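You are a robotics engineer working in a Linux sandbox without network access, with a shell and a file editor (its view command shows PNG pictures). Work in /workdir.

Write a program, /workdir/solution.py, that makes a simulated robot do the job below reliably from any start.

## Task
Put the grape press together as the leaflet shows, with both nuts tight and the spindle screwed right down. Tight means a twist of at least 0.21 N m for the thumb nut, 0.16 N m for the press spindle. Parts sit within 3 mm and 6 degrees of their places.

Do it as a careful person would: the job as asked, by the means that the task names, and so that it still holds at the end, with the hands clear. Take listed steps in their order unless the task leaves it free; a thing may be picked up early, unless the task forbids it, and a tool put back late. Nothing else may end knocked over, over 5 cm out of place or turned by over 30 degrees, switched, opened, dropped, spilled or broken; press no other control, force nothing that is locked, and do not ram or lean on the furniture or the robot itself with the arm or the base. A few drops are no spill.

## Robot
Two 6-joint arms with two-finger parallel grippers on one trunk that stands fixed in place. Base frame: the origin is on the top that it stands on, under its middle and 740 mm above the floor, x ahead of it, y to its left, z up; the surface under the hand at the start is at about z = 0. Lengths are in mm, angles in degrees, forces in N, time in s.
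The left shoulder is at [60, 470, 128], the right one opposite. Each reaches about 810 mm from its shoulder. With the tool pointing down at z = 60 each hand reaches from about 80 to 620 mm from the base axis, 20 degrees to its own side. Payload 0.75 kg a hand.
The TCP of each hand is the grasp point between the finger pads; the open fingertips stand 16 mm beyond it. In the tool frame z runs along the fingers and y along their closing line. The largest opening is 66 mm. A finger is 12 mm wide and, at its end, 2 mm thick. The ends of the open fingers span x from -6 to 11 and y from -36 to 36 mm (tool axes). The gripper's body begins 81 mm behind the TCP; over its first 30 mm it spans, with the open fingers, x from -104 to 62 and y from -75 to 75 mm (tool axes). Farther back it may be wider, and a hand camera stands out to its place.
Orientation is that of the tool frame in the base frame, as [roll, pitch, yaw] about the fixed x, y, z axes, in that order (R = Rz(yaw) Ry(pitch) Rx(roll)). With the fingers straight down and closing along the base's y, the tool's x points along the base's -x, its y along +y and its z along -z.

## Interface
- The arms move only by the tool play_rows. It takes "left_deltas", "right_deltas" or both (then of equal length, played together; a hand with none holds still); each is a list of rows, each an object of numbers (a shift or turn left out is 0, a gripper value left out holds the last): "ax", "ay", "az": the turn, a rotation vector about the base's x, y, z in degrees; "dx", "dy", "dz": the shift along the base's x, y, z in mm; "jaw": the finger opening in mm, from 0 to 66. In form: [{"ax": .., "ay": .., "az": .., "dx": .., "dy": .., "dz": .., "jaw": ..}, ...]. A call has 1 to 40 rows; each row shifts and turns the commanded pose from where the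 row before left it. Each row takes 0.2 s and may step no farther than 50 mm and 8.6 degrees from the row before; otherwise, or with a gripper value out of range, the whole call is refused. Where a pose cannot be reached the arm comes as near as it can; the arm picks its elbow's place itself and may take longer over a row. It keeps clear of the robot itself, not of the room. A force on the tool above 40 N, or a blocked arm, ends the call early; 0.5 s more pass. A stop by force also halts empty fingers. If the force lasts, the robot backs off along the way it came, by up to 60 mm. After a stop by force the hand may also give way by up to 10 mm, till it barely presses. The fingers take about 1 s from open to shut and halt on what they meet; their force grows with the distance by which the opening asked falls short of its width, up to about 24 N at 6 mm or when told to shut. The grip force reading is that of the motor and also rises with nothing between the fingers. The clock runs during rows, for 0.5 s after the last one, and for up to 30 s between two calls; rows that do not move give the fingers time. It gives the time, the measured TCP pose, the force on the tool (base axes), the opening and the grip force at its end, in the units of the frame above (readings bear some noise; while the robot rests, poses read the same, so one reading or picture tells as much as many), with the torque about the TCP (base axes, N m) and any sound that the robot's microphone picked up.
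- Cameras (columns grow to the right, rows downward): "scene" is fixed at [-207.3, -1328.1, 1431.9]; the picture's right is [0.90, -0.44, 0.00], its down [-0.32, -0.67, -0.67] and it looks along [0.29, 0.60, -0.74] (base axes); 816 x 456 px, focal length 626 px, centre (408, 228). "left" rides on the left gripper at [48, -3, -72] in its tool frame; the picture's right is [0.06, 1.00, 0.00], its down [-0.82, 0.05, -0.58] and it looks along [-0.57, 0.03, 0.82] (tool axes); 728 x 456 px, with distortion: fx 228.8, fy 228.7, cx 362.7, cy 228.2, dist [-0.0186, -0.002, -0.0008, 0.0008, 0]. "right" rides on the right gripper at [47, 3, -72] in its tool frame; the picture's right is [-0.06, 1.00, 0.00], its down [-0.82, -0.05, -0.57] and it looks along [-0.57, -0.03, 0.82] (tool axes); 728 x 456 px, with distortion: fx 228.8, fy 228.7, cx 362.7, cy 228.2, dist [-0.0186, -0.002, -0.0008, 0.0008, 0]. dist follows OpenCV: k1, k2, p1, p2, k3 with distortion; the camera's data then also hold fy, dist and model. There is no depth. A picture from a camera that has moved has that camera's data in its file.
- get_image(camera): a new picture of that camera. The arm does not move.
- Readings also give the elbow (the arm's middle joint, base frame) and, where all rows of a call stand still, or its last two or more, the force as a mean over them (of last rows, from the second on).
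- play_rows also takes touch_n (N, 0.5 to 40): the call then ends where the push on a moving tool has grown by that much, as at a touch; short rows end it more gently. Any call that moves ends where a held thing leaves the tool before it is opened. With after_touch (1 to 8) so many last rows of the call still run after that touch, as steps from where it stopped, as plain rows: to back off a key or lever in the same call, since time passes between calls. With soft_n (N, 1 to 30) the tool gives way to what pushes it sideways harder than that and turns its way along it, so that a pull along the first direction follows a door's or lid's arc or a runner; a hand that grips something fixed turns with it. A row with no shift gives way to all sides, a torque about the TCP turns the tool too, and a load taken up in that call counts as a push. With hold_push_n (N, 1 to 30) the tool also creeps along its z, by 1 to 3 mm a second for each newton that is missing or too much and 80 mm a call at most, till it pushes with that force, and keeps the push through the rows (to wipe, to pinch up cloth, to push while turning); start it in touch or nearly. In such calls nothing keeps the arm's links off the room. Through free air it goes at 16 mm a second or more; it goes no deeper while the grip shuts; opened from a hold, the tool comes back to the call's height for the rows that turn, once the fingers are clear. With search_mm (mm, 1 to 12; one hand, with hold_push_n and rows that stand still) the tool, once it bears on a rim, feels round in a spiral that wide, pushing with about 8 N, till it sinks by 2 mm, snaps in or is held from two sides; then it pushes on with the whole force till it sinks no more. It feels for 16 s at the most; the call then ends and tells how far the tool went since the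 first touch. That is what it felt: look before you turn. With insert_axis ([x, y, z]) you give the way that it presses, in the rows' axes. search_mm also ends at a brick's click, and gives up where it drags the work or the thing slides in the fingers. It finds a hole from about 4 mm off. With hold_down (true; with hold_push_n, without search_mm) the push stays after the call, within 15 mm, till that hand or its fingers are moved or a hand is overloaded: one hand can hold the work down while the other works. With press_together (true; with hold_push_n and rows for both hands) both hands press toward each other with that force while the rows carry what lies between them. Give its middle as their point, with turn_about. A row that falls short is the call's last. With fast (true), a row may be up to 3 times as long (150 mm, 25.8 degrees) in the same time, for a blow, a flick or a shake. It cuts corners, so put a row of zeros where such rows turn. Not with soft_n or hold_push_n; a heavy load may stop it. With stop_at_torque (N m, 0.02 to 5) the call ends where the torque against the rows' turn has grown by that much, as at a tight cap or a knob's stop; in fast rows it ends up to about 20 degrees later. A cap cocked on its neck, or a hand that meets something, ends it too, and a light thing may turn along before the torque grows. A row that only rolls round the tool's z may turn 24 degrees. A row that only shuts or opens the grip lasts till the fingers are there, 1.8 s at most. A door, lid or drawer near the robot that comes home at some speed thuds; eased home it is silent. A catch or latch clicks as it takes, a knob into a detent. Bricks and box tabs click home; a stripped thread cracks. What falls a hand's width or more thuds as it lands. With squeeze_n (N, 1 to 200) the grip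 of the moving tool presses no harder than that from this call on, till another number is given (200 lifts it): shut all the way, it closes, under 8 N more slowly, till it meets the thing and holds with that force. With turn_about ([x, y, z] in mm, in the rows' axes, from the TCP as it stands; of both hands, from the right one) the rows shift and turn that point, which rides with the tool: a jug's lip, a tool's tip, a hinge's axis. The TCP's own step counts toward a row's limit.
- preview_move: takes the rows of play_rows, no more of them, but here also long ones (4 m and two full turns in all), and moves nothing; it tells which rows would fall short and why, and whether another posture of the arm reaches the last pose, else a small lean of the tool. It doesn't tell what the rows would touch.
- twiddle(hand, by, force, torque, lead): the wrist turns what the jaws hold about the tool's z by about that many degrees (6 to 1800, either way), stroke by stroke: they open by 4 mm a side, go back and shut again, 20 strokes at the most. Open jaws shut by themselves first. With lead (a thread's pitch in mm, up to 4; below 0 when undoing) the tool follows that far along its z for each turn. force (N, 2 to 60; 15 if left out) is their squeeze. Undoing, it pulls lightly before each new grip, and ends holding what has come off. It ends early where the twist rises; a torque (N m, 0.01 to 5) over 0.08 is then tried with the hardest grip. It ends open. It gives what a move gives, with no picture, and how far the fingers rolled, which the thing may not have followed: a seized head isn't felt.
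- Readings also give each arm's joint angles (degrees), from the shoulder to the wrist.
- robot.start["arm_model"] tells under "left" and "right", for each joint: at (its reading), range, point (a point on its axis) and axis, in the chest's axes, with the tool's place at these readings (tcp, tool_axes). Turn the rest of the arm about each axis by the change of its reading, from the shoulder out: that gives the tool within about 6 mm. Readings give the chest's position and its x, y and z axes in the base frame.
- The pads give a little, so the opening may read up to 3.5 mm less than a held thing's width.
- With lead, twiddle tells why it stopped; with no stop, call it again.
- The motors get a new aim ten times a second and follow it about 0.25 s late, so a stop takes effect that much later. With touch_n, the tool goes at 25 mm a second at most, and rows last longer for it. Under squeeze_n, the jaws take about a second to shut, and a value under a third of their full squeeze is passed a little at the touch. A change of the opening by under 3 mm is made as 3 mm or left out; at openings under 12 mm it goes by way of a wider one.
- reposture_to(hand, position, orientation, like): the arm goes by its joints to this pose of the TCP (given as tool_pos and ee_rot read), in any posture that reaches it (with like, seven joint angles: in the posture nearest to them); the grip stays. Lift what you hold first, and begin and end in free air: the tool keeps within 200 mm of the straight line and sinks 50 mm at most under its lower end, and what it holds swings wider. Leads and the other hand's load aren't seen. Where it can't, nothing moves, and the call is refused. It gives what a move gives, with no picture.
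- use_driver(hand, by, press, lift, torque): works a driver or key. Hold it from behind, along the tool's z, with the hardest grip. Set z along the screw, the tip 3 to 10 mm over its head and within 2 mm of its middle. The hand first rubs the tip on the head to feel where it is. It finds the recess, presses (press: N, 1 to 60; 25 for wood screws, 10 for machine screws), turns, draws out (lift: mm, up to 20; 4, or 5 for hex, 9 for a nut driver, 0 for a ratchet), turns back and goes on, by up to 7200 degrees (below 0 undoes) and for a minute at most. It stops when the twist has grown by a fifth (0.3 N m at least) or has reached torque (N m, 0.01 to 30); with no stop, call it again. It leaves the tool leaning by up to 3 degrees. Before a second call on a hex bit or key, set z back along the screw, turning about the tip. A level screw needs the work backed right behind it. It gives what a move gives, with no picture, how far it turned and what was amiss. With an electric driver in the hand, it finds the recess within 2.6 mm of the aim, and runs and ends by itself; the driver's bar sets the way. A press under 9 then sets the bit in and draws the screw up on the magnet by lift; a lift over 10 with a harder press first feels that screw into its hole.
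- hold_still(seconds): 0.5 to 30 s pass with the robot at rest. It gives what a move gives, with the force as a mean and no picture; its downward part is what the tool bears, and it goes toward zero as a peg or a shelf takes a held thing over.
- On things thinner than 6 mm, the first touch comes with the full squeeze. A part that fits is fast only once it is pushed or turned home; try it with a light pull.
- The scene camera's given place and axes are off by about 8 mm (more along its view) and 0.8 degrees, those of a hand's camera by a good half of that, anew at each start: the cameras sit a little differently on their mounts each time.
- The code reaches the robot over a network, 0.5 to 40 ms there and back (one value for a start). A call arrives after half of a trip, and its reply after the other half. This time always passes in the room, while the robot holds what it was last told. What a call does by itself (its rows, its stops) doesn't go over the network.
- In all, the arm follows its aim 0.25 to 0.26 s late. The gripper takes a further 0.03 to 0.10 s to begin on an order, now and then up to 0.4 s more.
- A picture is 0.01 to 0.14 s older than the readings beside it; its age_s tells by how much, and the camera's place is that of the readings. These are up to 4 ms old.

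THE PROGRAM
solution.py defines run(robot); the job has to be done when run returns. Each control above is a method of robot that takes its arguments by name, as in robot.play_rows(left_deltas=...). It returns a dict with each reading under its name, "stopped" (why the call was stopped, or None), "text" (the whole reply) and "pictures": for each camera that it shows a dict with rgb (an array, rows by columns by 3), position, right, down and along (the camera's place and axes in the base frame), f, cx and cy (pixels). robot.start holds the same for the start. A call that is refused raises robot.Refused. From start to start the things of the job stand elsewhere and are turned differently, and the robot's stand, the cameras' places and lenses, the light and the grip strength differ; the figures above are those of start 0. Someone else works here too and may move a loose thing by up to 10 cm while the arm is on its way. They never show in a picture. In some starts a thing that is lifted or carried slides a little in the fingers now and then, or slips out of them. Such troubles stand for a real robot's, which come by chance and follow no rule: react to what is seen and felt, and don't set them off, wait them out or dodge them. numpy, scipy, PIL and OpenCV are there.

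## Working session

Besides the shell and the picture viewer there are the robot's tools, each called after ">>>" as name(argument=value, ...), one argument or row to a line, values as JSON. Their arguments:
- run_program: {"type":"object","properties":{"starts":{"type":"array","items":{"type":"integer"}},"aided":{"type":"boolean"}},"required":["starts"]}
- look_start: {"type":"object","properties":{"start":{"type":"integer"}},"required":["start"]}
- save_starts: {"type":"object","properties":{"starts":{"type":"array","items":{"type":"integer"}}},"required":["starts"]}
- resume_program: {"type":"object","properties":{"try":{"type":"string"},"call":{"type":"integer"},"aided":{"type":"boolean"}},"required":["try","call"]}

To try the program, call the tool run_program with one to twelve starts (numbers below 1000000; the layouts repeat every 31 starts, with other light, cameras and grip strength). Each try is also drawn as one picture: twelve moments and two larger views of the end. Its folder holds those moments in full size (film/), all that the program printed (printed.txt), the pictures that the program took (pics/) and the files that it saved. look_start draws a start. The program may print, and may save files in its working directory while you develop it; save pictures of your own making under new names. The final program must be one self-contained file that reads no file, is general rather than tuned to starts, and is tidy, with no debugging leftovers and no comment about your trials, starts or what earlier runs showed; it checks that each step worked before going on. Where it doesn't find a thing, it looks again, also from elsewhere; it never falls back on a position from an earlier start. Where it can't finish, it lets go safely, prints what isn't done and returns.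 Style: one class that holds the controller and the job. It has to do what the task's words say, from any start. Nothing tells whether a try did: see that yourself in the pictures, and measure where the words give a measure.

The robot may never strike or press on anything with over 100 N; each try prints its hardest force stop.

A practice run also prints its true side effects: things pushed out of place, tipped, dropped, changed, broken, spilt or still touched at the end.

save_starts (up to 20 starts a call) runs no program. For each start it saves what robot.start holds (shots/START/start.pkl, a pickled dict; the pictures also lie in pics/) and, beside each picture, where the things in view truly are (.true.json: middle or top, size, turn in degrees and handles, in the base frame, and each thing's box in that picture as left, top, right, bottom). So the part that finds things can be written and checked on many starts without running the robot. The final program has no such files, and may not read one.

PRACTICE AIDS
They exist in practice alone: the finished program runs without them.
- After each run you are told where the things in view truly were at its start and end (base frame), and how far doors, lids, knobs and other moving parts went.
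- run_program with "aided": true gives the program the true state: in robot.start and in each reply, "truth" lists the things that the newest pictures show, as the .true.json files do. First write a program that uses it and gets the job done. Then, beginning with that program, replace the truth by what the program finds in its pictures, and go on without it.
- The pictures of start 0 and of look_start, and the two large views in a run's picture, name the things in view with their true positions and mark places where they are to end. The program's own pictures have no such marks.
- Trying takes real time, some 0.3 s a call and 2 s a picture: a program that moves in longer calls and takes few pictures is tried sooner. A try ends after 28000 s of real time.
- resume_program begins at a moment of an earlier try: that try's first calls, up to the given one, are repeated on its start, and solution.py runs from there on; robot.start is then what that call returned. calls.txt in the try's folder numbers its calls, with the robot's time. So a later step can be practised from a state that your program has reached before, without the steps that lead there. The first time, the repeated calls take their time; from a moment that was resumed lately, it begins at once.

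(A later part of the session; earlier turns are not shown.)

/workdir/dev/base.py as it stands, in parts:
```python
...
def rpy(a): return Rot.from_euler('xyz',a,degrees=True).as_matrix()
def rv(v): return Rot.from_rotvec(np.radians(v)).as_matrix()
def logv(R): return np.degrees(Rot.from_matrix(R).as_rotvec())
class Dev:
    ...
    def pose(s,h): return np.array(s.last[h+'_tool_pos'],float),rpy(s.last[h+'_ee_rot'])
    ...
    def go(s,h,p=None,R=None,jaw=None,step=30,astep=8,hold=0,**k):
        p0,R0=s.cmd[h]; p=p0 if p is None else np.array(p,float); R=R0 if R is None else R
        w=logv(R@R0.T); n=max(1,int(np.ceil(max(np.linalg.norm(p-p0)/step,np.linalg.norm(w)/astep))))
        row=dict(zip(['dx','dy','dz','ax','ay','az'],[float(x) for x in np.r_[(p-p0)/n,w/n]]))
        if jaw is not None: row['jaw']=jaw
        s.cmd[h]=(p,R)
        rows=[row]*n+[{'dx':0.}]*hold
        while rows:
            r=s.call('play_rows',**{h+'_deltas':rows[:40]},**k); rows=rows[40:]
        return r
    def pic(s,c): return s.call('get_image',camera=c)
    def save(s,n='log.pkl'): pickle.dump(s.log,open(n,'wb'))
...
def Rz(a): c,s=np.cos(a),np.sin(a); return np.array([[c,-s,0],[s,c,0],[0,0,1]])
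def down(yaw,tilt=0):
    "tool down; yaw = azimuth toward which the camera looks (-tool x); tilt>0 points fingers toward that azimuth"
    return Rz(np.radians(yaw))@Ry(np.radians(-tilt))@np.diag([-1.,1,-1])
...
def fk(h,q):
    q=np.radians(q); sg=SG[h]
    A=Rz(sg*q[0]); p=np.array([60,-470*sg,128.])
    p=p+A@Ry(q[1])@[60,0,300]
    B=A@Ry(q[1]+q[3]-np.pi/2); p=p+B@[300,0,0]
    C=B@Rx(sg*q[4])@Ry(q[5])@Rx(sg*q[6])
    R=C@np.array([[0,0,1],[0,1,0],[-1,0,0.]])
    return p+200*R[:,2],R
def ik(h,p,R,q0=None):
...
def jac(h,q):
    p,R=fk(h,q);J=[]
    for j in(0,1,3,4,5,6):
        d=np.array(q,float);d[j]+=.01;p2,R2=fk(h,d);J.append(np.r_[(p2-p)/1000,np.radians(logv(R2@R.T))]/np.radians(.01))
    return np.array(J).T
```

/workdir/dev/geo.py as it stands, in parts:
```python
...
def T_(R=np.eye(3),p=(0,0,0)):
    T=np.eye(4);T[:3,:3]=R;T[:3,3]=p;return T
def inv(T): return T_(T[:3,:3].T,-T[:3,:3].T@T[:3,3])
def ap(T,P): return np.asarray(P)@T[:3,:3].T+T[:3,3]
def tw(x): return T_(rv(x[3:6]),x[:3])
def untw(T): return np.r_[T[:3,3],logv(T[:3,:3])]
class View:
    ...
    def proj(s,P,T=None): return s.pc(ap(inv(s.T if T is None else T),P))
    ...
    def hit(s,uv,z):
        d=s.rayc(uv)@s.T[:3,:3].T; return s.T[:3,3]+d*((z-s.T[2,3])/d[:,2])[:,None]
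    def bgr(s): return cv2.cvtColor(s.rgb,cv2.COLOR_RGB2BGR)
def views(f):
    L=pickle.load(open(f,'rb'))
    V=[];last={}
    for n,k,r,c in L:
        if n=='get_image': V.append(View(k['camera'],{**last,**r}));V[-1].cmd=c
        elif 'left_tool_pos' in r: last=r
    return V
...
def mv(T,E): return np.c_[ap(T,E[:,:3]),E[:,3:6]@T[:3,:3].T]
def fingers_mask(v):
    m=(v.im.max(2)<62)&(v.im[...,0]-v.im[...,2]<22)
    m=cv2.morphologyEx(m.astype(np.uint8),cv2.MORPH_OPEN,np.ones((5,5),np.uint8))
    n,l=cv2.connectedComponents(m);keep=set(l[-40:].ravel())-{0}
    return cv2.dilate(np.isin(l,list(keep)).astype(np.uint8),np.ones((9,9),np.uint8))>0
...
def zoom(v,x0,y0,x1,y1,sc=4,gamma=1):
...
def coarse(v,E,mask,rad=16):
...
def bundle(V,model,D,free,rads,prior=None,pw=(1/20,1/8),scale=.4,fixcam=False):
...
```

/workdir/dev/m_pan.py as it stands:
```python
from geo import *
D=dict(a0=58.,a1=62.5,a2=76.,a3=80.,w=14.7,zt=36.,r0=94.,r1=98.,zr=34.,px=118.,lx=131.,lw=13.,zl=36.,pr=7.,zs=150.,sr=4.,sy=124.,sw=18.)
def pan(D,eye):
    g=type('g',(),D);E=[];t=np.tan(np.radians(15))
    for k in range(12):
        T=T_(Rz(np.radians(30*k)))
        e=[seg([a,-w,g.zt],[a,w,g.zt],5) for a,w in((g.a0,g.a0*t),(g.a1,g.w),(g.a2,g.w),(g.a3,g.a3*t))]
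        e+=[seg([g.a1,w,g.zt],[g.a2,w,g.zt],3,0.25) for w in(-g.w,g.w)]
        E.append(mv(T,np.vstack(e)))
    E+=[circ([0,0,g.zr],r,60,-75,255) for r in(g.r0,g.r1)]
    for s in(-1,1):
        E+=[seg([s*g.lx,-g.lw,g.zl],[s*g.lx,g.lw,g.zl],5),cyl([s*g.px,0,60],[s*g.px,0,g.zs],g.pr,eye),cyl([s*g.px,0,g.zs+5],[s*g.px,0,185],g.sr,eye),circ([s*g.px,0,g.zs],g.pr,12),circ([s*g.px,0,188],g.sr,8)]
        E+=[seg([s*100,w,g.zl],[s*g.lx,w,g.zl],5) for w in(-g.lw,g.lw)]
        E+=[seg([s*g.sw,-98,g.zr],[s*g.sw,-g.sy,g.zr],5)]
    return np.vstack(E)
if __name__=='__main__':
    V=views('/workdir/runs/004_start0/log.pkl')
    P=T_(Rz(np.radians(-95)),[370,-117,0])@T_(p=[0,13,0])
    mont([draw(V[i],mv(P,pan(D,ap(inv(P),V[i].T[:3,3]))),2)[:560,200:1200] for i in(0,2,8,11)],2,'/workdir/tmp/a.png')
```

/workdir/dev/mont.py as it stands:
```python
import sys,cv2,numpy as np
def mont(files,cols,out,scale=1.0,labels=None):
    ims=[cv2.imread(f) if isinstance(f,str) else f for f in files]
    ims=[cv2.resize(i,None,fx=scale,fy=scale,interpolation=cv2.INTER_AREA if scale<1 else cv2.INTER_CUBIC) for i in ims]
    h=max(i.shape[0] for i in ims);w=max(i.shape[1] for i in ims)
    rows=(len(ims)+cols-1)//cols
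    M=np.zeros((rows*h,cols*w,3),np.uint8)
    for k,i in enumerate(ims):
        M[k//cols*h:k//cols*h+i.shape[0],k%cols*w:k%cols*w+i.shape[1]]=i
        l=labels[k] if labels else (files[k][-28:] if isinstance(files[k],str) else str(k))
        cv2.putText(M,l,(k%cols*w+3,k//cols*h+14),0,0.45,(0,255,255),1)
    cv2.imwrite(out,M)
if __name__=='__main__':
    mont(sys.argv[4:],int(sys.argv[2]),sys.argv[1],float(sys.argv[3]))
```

```bash
cd /workdir/dev; cat >> geo.py <<'E'
def plot(series,out,cols=3,size=(620,300)):
    "series: list of (title,[(x,y),...])"
    ims=[];C=[(255,0,0),(0,0,255),(0,150,0),(0,150,255),(150,0,150),(0,0,0)]
    for t,S in series:
        im=np.full((size[1],size[0],3),255,np.uint8);X=np.concatenate([s[0] for s in S]);Y=np.concatenate([s[1] for s in S])
        x0,x1,y0,y1=X.min(),X.max()+1e-9,Y.min(),Y.max()+1e-9
        f=lambda x,y:(int(40+(x-x0)/(x1-x0)*(size[0]-50)),int(size[1]-15-(y-y0)/(y1-y0)*(size[1]-40)))
        for y in np.linspace(y0,y1,5): cv2.line(im,f(x0,y),f(x1,y),(220,220,220));cv2.putText(im,'%.2f'%y,(0,f(x0,y)[1]),0,.35,(0,0,0))
        for x in np.linspace(x0,x1,5): cv2.putText(im,'%.1f'%x,(f(x,y0)[0]-15,size[1]-3),0,.35,(0,0,0))
        for s,c in zip(S,C):
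            P=[f(x,y) for x,y in zip(*s[:2])]
            if len(s)<3: cv2.polylines(im,[np.array(P)],False,c)
            for p in P: cv2.circle(im,p,2,c,-1)
        cv2.putText(im,t,(100,14),0,.45,(0,0,0));ims.append(im)
    mont(ims,cols,out,labels=['']*len(ims))
E
cat > a6.py <<'E'
from m_pan import *
np.set_printoptions(linewidth=220,suppress=True)
D,_=pickle.load(open('pan.pkl','rb'));D['sy']=121
f='../runs/006_start31/log.pkl';L=pickle.load(open(f,'rb'));V=views(f)
P=T_(Rz(np.radians(-95)),[370,-117,0])@T_(p=[0,10,0])
model=lambda D,eye:mv(P,pan(D,ap(inv(P),eye)))
v=V[0];v.mask=fingers_mask(v);coarse(v,model(D,v.T[:3,3]),v.mask,28);bundle([v],model,D,[],[6,4,3,2,2])
for a,b in zip(V,V[1:]):
    b.T=b.T0@inv(a.T0)@a.T
    import io,contextlib
    with contextlib.redirect_stdout(io.StringIO()): bundle([b],model,D,[],[4,2,2])
print(untw(inv(v.T0)@v.T),[round(v.res,2) for v in V][::6])
h='right';I=[0,1,3,4,5,6];S=[x for x in L if x[0]=='play_rows'][3:];ser=[]
M=inv(V[0].tool)@V[0].T0
for a,j in enumerate(I):
    s=S[63*a+2:63*a+62]
    C=np.array([ik(h,*x[3][h])[j] for x in s]);Q=np.array([ik(h,np.array(x[2][h+'_tool_pos']),rpy(x[2][h+'_ee_rot']))[j] for x in s])
    W=V[10*a:10*a+10];ax=jac(h,W[0].q)[3:,a]
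    tr=np.array([logv(w.T[:3,:3]@W[0].T[:3,:3].T)@ax for w in W]);rd=np.array([logv(w.T0[:3,:3]@W[0].T0[:3,:3].T)@ax for w in W])
    n=np.arange(60);ser.append((f'joint {j}',[(n,C-C[0]),(n,Q-C[0]),(n[2::6],tr+Q[2]-C[0]),(n[2::6],rd+Q[2]-C[0])]))
    E=np.array([(w.T@inv(M))[:3,3]-(w.T0@inv(M))[:3,3] for w in W]);print(j,(E-E[0]).T.round(1))
plot(ser,'../tmp/a.png')
E
python3 a6.py
```

```text
med res 0.224 {'a0': 58.13, 'a1': 64.19, 'a2': 77.35, 'a3': 82.41, 'w': 14.52, 'zt': 36.0, 'r0': 95.88, 'r1': 100.92, 'zr': 35.95, 'px': 114.96, 'lx': 131.0, 'lw': 15.81, 'zl': 34.81, 'pr': 7.47, 'zs': 156.47, 'sr': 3.89, 'sy': 121.0, 'sw': 17.62}
[ 1.95913719 -2.94998328  3.29824673 -0.26679285  0.24516321  0.58229689] [np.float64(0.22), np.float64(0.13), np.float64(0.13), np.float64(0.15), np.float64(0.15), np.float64(0.14), np.float64(0.14), np.float64(0.14), np.float64(0.15), np.float64(0.14)]
0 [[ 0.  -0.  -0.2 -0.4 -0.3 -0.4 -0.1 -0.2 -0.1 -0.2]
 [ 0.   0.5  0.5  0.7  0.5  0.6  0.3  0.6  0.7  0.7]
 [ 0.  -0.2 -0.2 -0.2 -0.3 -0.1 -0.5 -0.3 -0.3 -0.3]]
1 [[ 0.  -0.2 -0.1 -0.1 -0.1 -0.2 -0.1 -0.4 -0.2 -0.2]
 [ 0.  -0.  -0.1 -0.1 -0.2 -0.   0.1 -0.1  0.  -0.2]
 [ 0.  -0.1 -0.4 -0.3 -0.3 -0.2  0.  -0.2 -0.  -0. ]]
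3 [[ 0.   0.  -0.4 -0.3 -0.4 -0.4 -0.1 -0.3 -0.4 -0.1]
 [ 0.   0.1 -0.1 -0.1 -0.1 -0.3  0.1  0.1  0.1 -0. ]
 [ 0.  -0.1 -0.2 -0.  -0.2 -0.3 -0.2 -0.3 -0.3 -0.1]]
4 [[ 0.   0.2  0.  -0.  -0.   0.  -0.1  0.2  0.2  0. ]
 [ 0.   0.1  0.4  0.3  0.3  0.4  0.1  0.3  0.2  0.4]
 [ 0.  -0.2 -0.1 -0.2 -0.1 -0.3 -0.1 -0.2 -0.2 -0.2]]
5 [[ 0.  -0.4 -0.4 -0.5 -0.  -0.2 -0.1  0.2 -0.1 -0. ]
 [ 0.   0.3  0.2  0.2  0.3  0.2  0.2  0.1  0.4  0.4]
 [ 0.  -0.3 -0.3 -0.3 -0.2 -0.2 -0.  -0.2 -0.2  0.1]]
6 [[ 0.   0.1  0.3  0.2  0.1  0.3  0.2  0.1  0.1  0.2]
 [ 0.   0.2  0.  -0.   0.1  0.2  0.1  0.1  0.3  0.2]
 [ 0.  -0.1 -0.1  0.1  0.1  0.1 -0.2  0.1  0.1  0.1]]
```

View /workdir/tmp/a.png

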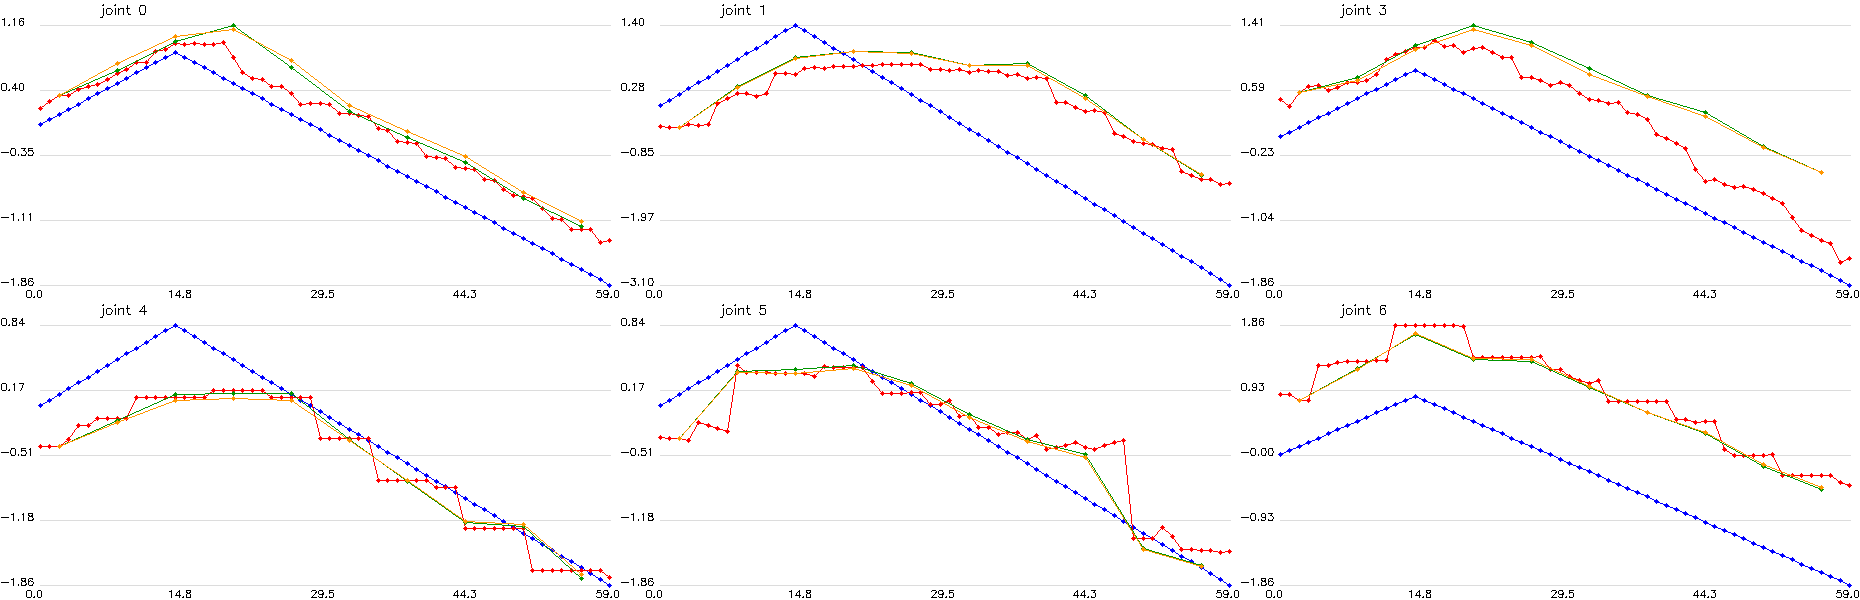

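```bash
cd /workdir/dev; cat > k1.py <<'E'
from m_pan import *
np.set_printoptions(linewidth=220,suppress=True)
D,TT=pickle.load(open('pan.pkl','rb'))
V=views('../runs/004_start0/log.pkl');h='right';I=[0,1,3,4,5,6]
idx=list(range(18))+[20]
M=T_(Rot.from_matrix([(inv(V[i].tool)@V[i].T0)[:3,:3] for i in idx]).mean().as_matrix(),np.mean([(inv(V[i].tool)@V[i].T0)[:3,3] for i in idx],0))
print(untw(M));print(np.array([(inv(V[i].tool)@V[i].T0)[:3,3]-M[:3,3] for i in range(40)]).T.round(1))
def pred(x,v):
    t=v.T0@inv(M);q=ik(h,t[:3,3],t[:3,:3]);J=jac(h,q);g=-J[2]
    q[I]+=x[6:12]+np.r_[0,x[12]*g[1],x[13]*g[2],x[14]*g[3],x[14]*g[4],0]
    p,R=fk(h,q);return tw([x[15],x[16],x[17],0,0,x[18]])@T_(R,p)@M@tw(x[:6])
sig=np.r_[[5]*3,[.6]*3,[1]*6,[2]*3,1,1,2,.3]
def res(x): return np.r_[np.concatenate([untw(inv(pred(x,V[i]))@TT[i])/np.repeat([.5,.1],3) for i in idx]),x/sig]
s=least_squares(res,np.zeros(19));print(s.x.round(2));print(np.sqrt(np.diag(np.linalg.inv(s.jac.T@s.jac))).round(2))
print(np.array([untw(inv(pred(s.x,V[i]))@TT[i]) for i in idx]).T.round(2))
pickle.dump([pred(s.x,v) for v in V[:41] if v.cam=='right' or 0],open('k1.pkl','wb')) if 0 else None
pickle.dump({i:pred(s.x,v) for i,v in enumerate(V) if v.cam=='right'},open('k1.pkl','wb'))
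mont([zoom(V[38],140,30,360,230,4),zoom(V[39],220,80,400,280,4),zoom(V[54],220,60,340,170,7),zoom(V[50],280,30,440,180,5)],2,'../tmp/a.png')
E
python3 k1.py
```

```text
[ 47.34392651   2.13953337 -71.44226895 -26.84861674 -28.52622466  90.20802527]Traceback (most recent call last):
  File "/workdir/dev/k1.py", line 7, in <module>
    print(untw(M));print(np.array([(inv(V[i].tool)@V[i].T0)[:3,3]-M[:3,3] for i in range(40)]).T.round(1))
                                        ^^^^^^^^^
AttributeError: 'View' object has no attribute 'tool'
```

```bash
cd /workdir/dev; sed -i 's/for i in range(40)\]/for i in range(22)]/' k1.py; python3 k1.py
```

```text
[ 47.34392651   2.13953337 -71.44226895 -26.84861674 -28.52622466  90.20802527]
[[-0.1  1.2  1.3  1.2  1.4  0.8 -0.5 -0.8 -0.7 -1.1 -0.4  0.   0.2  0.9 -1.  -0.7 -0.6 -0.7 -0.9 -0.5 -0.6 -0.5]
 [-0.5 -0.6  0.3  1.3  0.6 -0.1 -0.5  0.   1.1  0.2 -0.4 -0.5 -0.5 -0.2  0.5 -0.2 -0.2 -0.  -0.4  0.  -0.2 -0.3]
 [ 0.1  0.4  0.2 -0.2 -0.2 -0.   0.2  0.2  0.1  0.3 -0.  -0.1 -0.3  0.2 -0.3  0.1 -0.4 -0.2 -0.  -0.  -0.1 -0.1]]
[ 7.05  5.56 -0.51 -0.03 -0.07  0.11  0.13  0.35  0.56 -0.15 -1.02  0.59 -0.79 -0.35 -0.72 -0.25  2.16 -0.5   0.03]
[0.41 0.45 0.65 0.03 0.3  0.42 0.13 0.37 0.32 0.03 0.11 0.52 0.6  0.68 0.79 0.92 0.68 1.12 0.14]
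[[ 1.57 -0.28  0.91  1.29  0.89 -0.04  0.49  0.49 -0.08  0.19  0.16  0.05 -0.57 -4.7   0.53  0.16  0.29  0.31 -1.58]
 [-1.09  0.18  0.65  0.59 -0.11 -0.05 -0.71  0.27  0.15  0.44 -0.79 -0.98  0.79  2.47  0.04 -0.05 -0.35 -0.2  -1.18]
 [-0.58 -0.26  0.11  0.31  0.48 -0.15 -0.73 -0.05  0.09 -0.23 -0.52 -0.38 -0.85  0.04 -0.65  0.27  1.46  2.09 -0.45]
 [-0.24 -0.02  0.11  0.15  0.1  -0.01 -0.15  0.12  0.08  0.1  -0.26 -0.25 -0.01  0.47 -0.05 -0.04 -0.09 -0.07  0.04]
 [-0.23  0.09 -0.14 -0.23 -0.1  -0.   -0.04 -0.03  0.06  0.01 -0.03 -0.04  0.1   0.87  0.05 -0.   -0.15 -0.19  0.02]
 [-0.22  0.08 -0.08 -0.13 -0.11  0.01 -0.03 -0.07  0.04 -0.03 -0.09 -0.08  0.13  0.3  -0.    0.19  0.13  0.18 -0.21]]
```

View /workdir/tmp/a.png

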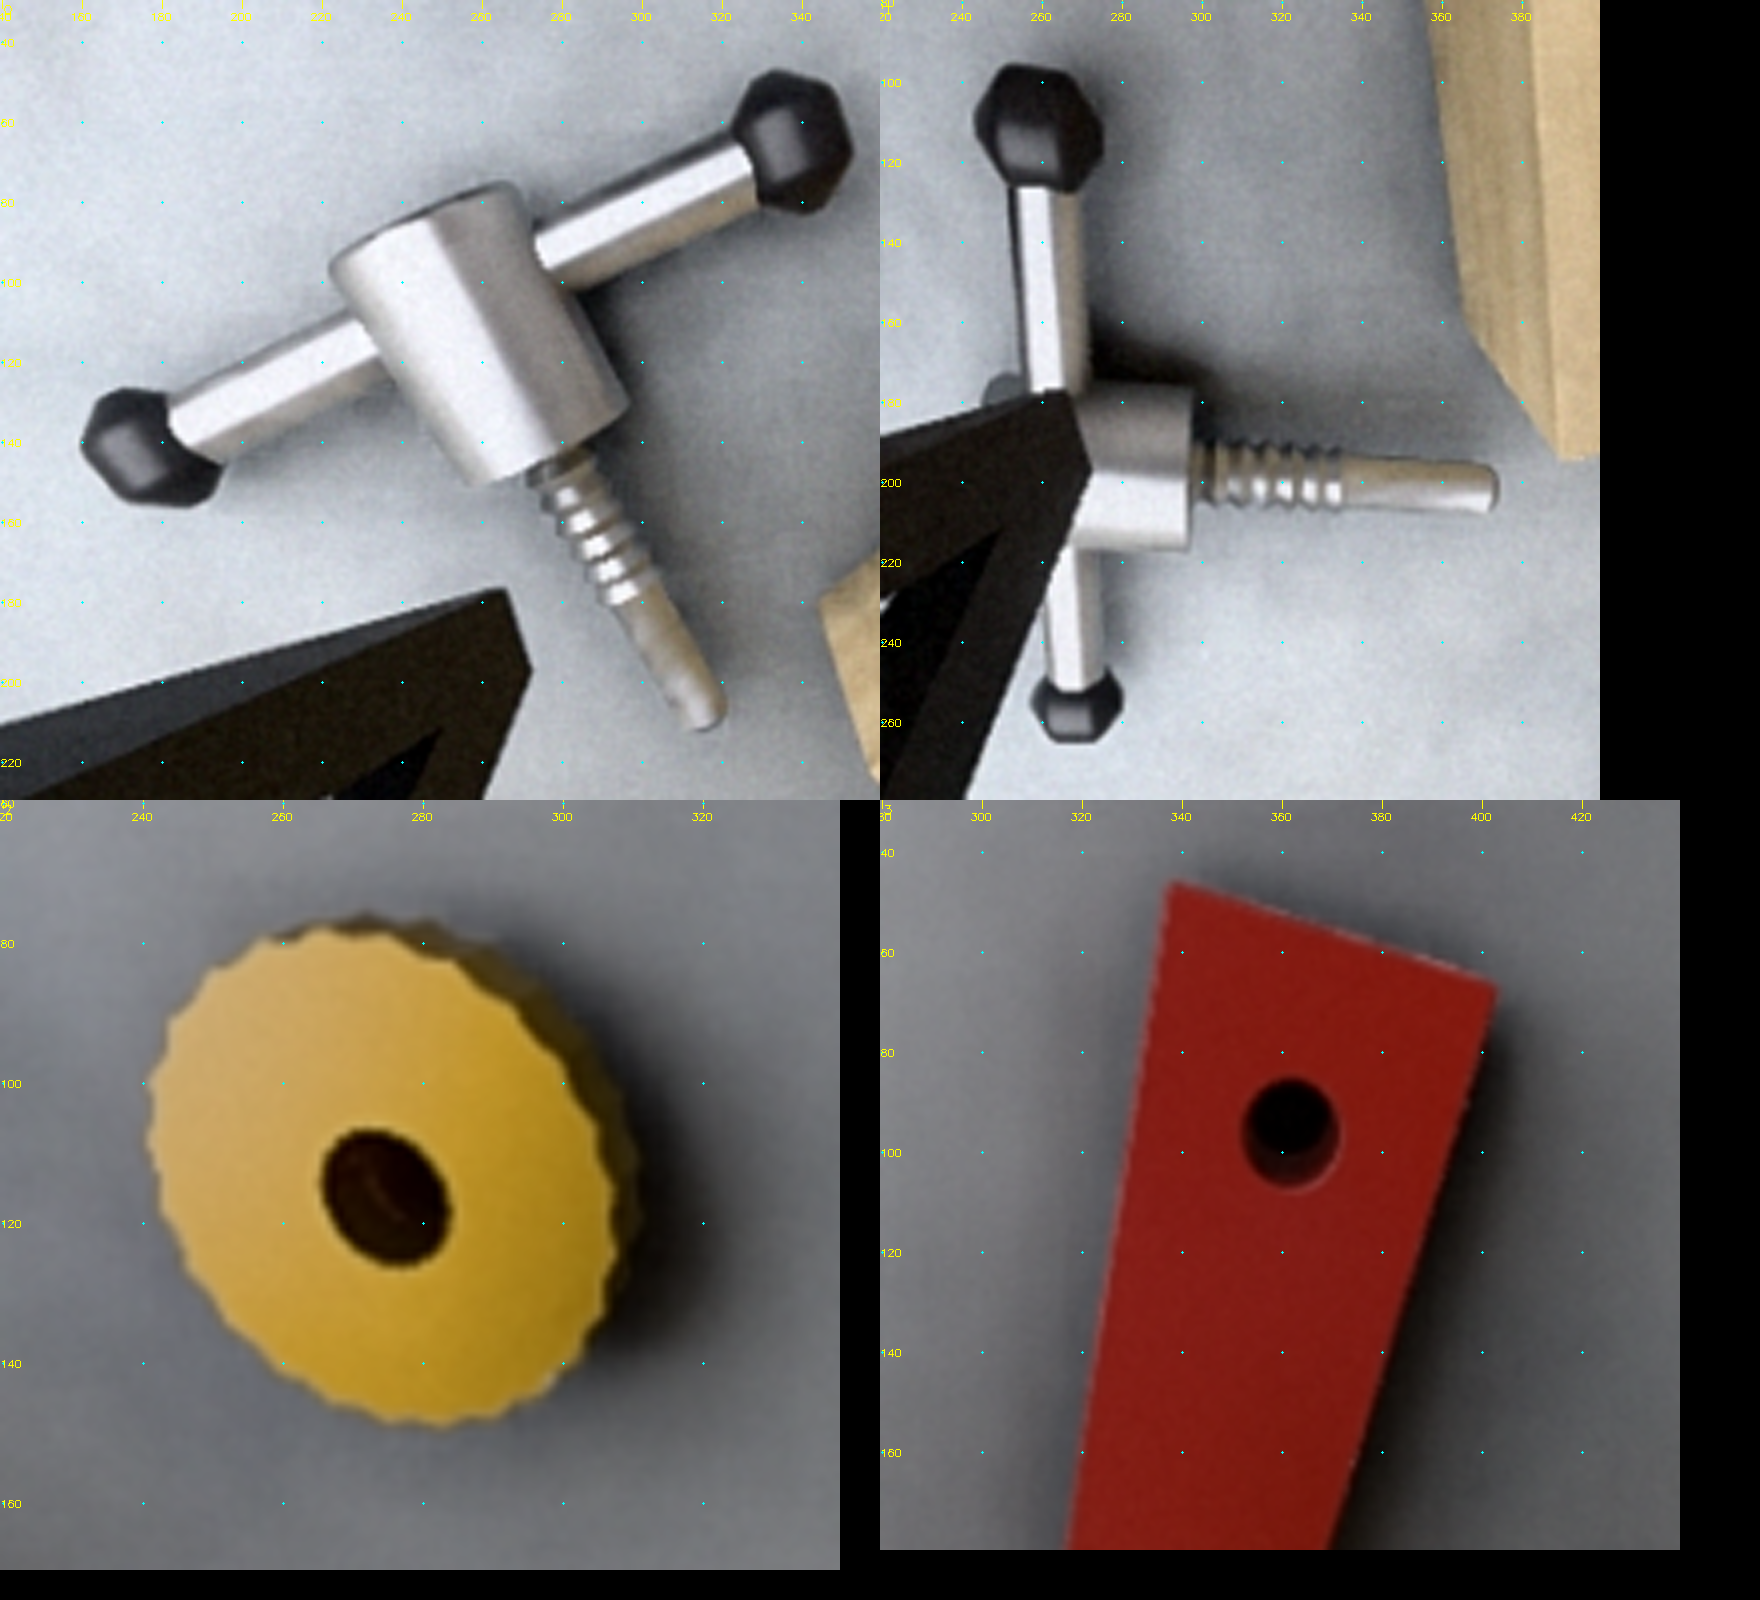

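```bash
cd /workdir; python3 - <<'E'
s=open('dev/base.py').read()
s=s.replace("""        w=logv(R@R0.T); n=""","""        for t in np.linspace(0,1,8):
            q=ik(h,p0+(p-p0)*t,rv(logv(R@R0.T)*t)@R0)
            if q is None or q[3]<4 or q[1]>69 or q[5]>124 or abs(q[6])>174 or abs(q[4])>174 or q[3]>170: print('SKIP',h,p,q);return None
        w=logv(R@R0.T); n=""")
s=s.replace("""rows=rows[40:]
""","""rows=rows[40:]
            if r['stopped']: print(r['stopped']);s.cmd[h]=s.pose(h);break
""")
open('dev/base.py','w').write(s)
E
cat dev/base.py > solution.py; cat >> solution.py <<'E'
def run(robot):
    d=Dev(robot)
    def view(h,p,R,**k):
        if d.go(h,p,R,hold=1,**k): d.pic(h)
    d.go('left',[250,250,260])
    d.go('right',[170,-200,200],down(30))
    for g in (66,45,25,12,0): d.go('right',jaw=g,hold=5);d.pic('right')
    d.go('left',[150,250,200],down(-60))
    for g in (66,45,25,12,0): d.go('left',jaw=g,hold=5);d.pic('left')
    d.go('left',jaw=66,hold=5)
    d.go('right',[200,-100,200],down(0),jaw=12)
    view('left',[200,70,230],down(-90,50))
    d.go('right',[200,-100,200],down(90));d.pic('left')
    d.go('right',jaw=66,hold=5);d.pic('left')
    d.go('right',[200,-100,120],down(90));d.pic('left')
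    d.go('right',[200,-300,230],down(0))
    for p,y,t in (([300,50,230],-60,0),([330,-20,230],-60,20),([330,-20,230],-90,15),([300,-10,200],-30,20),([250,-60,150],-30,30),([230,-60,40],-30,45)):
        view('left',p,down(y,t))
    d.go('left',[230,-40,200],down(-30,20));d.go('left',[250,300,200],down(-30,10))
    view('left',[400,230,170],down(-45,10))
    view('left',[390,240,40],down(-55,40))
    view('left',[360,330,40],down(20,40))
    view('left',[330,350,120],down(20,10))
    view('left',[450,370,120],down(-30,0))
    d.go('left',[270,326,150],down(0))
    view('left',[250,326,30],down(0,0));view('left',[225,326,40],down(0,35));view('left',[225,326,40],down(60,30))
    d.go('left',[250,330,200],down(0))
    d.go('right',[400,-480,200],down(0))
    view('right',[430,-450,50],down(55,40));view('right',[420,-520,70],down(-80,35));d.go('right',[400,-480,200],down(0))
    view('right',[240,-540,45],down(0,0));view('right',[230,-550,40],down(40,25))
    d.go('right',[250,-480,200],down(0));view('right',[260,-380,130],down(10,25));view('right',[340,-365,115],down(12,0))
    d.save()
E
```

```text
(no output)
```

>>> run_program(
  starts=[0],
  aided=true,
)

```text
start 0: the program ran to its end; ended at 96 s after 81 calls; force stops 2, the hardest at 58 N; side effects: none; picture: runs/007_start0/film.png
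truly, at the start (base frame, mm): grape press pan middle [370.0, -117.0, 94.0], turned -95.0 degrees; drain board middle [478.0, -384.0, 17.0], turned 18.0 degrees; oak stave middle [191.0, 150.0, 51.0], turned -55.0 degrees; oak stave middle [218.0, 112.0, 51.0], turned -55.0 degrees; oak stave middle [244.0, 75.0, 51.0], turned -55.0 degrees; oak stave middle [235.0, 181.0, 51.0], turned -55.0 degrees; oak stave middle [262.0, 143.0, 51.0], turned -55.0 degrees; oak stave middle [288.0, 106.0, 51.0], turned -55.0 degrees; oak stave middle [293.0, -326.0, 51.0], turned -78.0 degrees; oak stave middle [303.0, -370.0, 51.0], turned -78.0 degrees; oak stave middle [313.0, -415.0, 51.0], turned -78.0 degrees; oak stave middle [346.0, -314.0, 51.0], turned -78.0 degrees; oak stave middle [356.0, -359.0, 51.0], turned -78.0 degrees; oak stave middle [366.0, -404.0, 51.0], turned -78.0 degrees; basket hoop middle [458.0, 128.0, 9.0], turned -90.0 degrees; pressing plate middle [428.0, -632.0, 43.0], turned 34.0 degrees
truly, at the end (base frame, mm): grape press pan middle [370.0, -117.0, 94.0], turned -95.0 degrees; drain board middle [478.0, -384.0, 17.0], turned 18.0 degrees; oak stave middle [191.0, 150.0, 51.0], turned -55.0 degrees; oak stave middle [218.0, 112.0, 51.0], turned -55.0 degrees; oak stave middle [244.0, 75.0, 51.0], turned -55.0 degrees; oak stave middle [235.0, 181.0, 51.0], turned -55.0 degrees; oak stave middle [262.0, 143.0, 51.0], turned -55.0 degrees; oak stave middle [288.0, 106.0, 51.0], turned -55.0 degrees; oak stave middle [293.0, -326.0, 51.0], turned -78.0 degrees; oak stave middle [303.0, -370.0, 51.0], turned -78.0 degrees; oak stave middle [313.0, -415.0, 51.0], turned -78.0 degrees; oak stave middle [346.0, -314.0, 51.0], turned -78.0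 degrees; oak stave middle [356.0, -359.0, 51.0], turned -78.0 degrees; oak stave middle [366.0, -404.0, 51.0], turned -78.0 degrees; basket hoop middle [458.0, 128.0, 9.0], turned -90.0 degrees; pressing plate middle [428.0, -632.0, 43.0], turned 34.0 degrees
stopped in row 9 (right hand): the force on the tool passed its limit at 46 N (the readings are from after the stop); the commanded pose is now the measured one
stopped in row 4 (right hand): the force on the tool passed its limit at 58 N (the readings are from after the stop); the commanded pose is now the measured one
```

```bash
cd /workdir/dev; python3 - <<'E'
from geo import *
f='../runs/007_start0/log.pkl';L=pickle.load(open(f,'rb'));V=views(f)
i=0
for n,k,r,c in L:
    if n=='get_image': i+=1
    elif r['stopped']: print('before view',i,r['right_tool_pos'],r['right_ee_rot'],r['right_joint angles'],r['right_force'])
print(len(V))
idx=[0,2,4,10,11,12,13,19,21,25,28,29]
mont([cv2.LUT(V[i].bgr(),(255*(np.arange(256)/255)**.6).astype(np.uint8)) for i in idx],3,'../tmp/a.png',0.85,[str(i) for i in idx])
E
```

```text
before view 30 [262.6, -530.5, 75.5] [178.4, 3.2, 179.2] [-19.0, -21.6, 0.0, 142.5, 3.0, 56.6, -19.9] [-3.6, 1.2, 2.5]
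before view 31 [263.1, -530.2, 75.2] [176.1, 13.5, -168.3] [-27.3, -25.6, 0.0, 146.8, 14.6, 51.7, -47.9] [-4.2, 0.5, 0.8]
34
```

View /workdir/tmp/a.png

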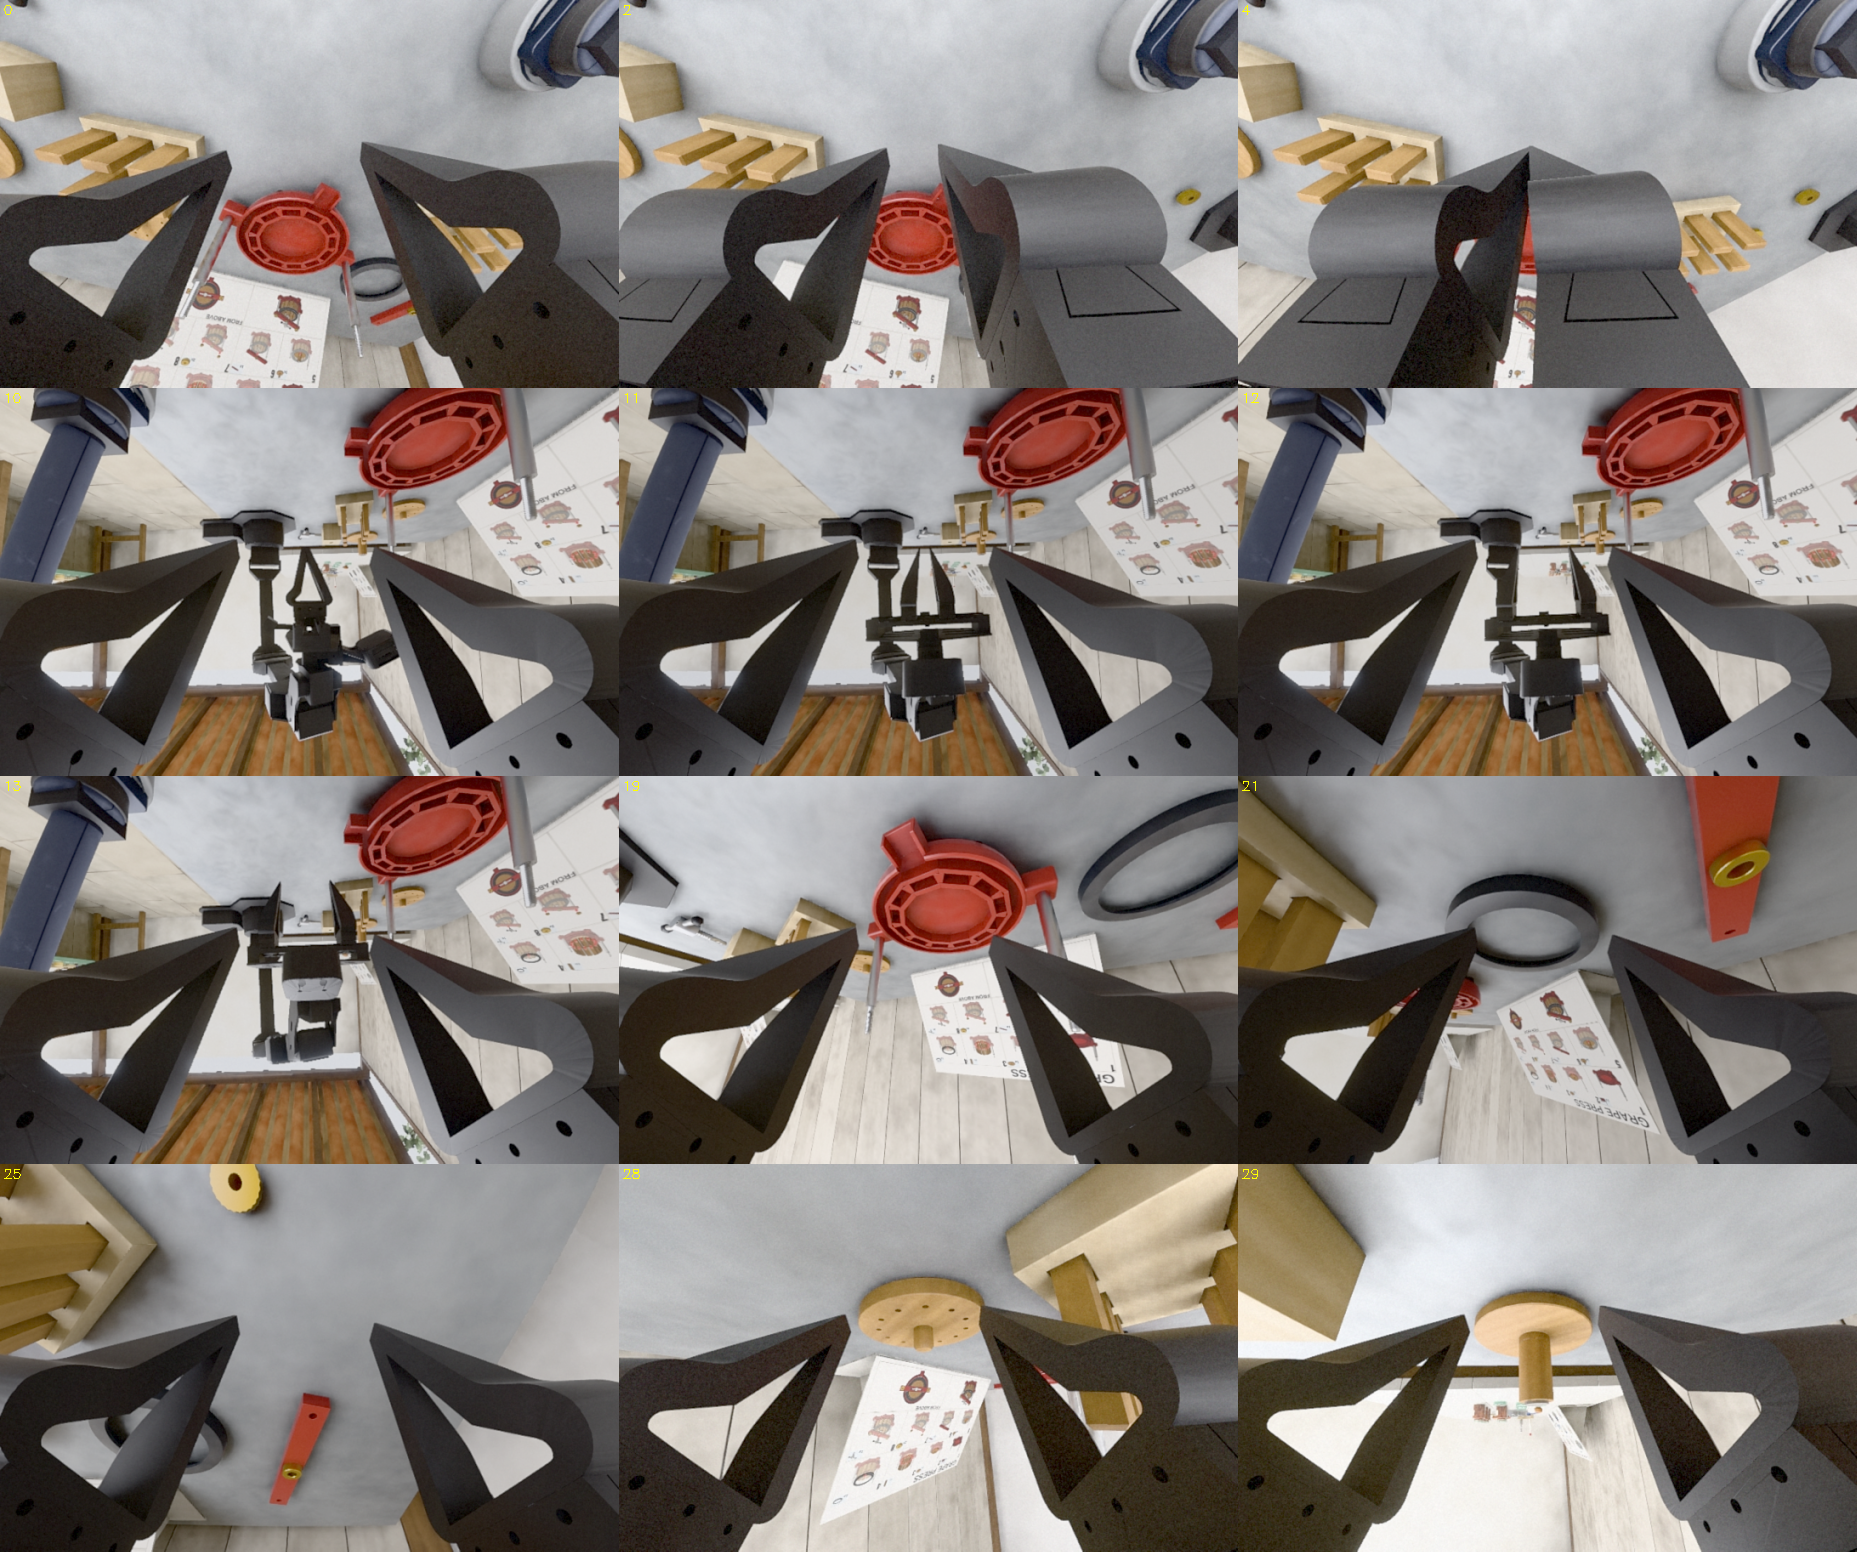

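```bash
cd /workdir/dev
python3 - <<'E'
from geo import *
V=views('../runs/007_start0/log.pkl')
ims=[]
for i,ax in((10,0),(11,1),(12,1)):
    v=V[i];T=T_(rpy(v.r['right_ee_rot']),v.r['right_tool_pos'])
    u,w=np.meshgrid(np.arange(-130,110,.4) if ax==0 else np.arange(-110,110,.4),np.arange(-260,40,.4))
    P=np.zeros(u.shape+(3,));P[...,ax]=u;P[...,2]=w
    q=v.proj(ap(T,P.reshape(-1,3))).reshape(u.shape+(2,)).astype(np.float32)
    im=cv2.remap(v.bgr(),q[...,0],q[...,1],cv2.INTER_CUBIC);im=cv2.LUT(im,(255*(np.arange(256)/255)**.5).astype(np.uint8))
    for a in range(-120,120,20):
        X=int((a-u[0,0])/.4);cv2.putText(im,str(a),(X-10,745),0,.35,(0,0,255))
        for b in range(-260,40,20):
            Y=int((b+260)/.4);cv2.circle(im,(X,Y),1,(0,0,255),-1);cv2.putText(im,str(b),(0,Y+4),0,.35,(0,0,255))
    ims.append(im)
mont(ims,3,'../tmp/a.png')
E
```

```text
(no output)
```

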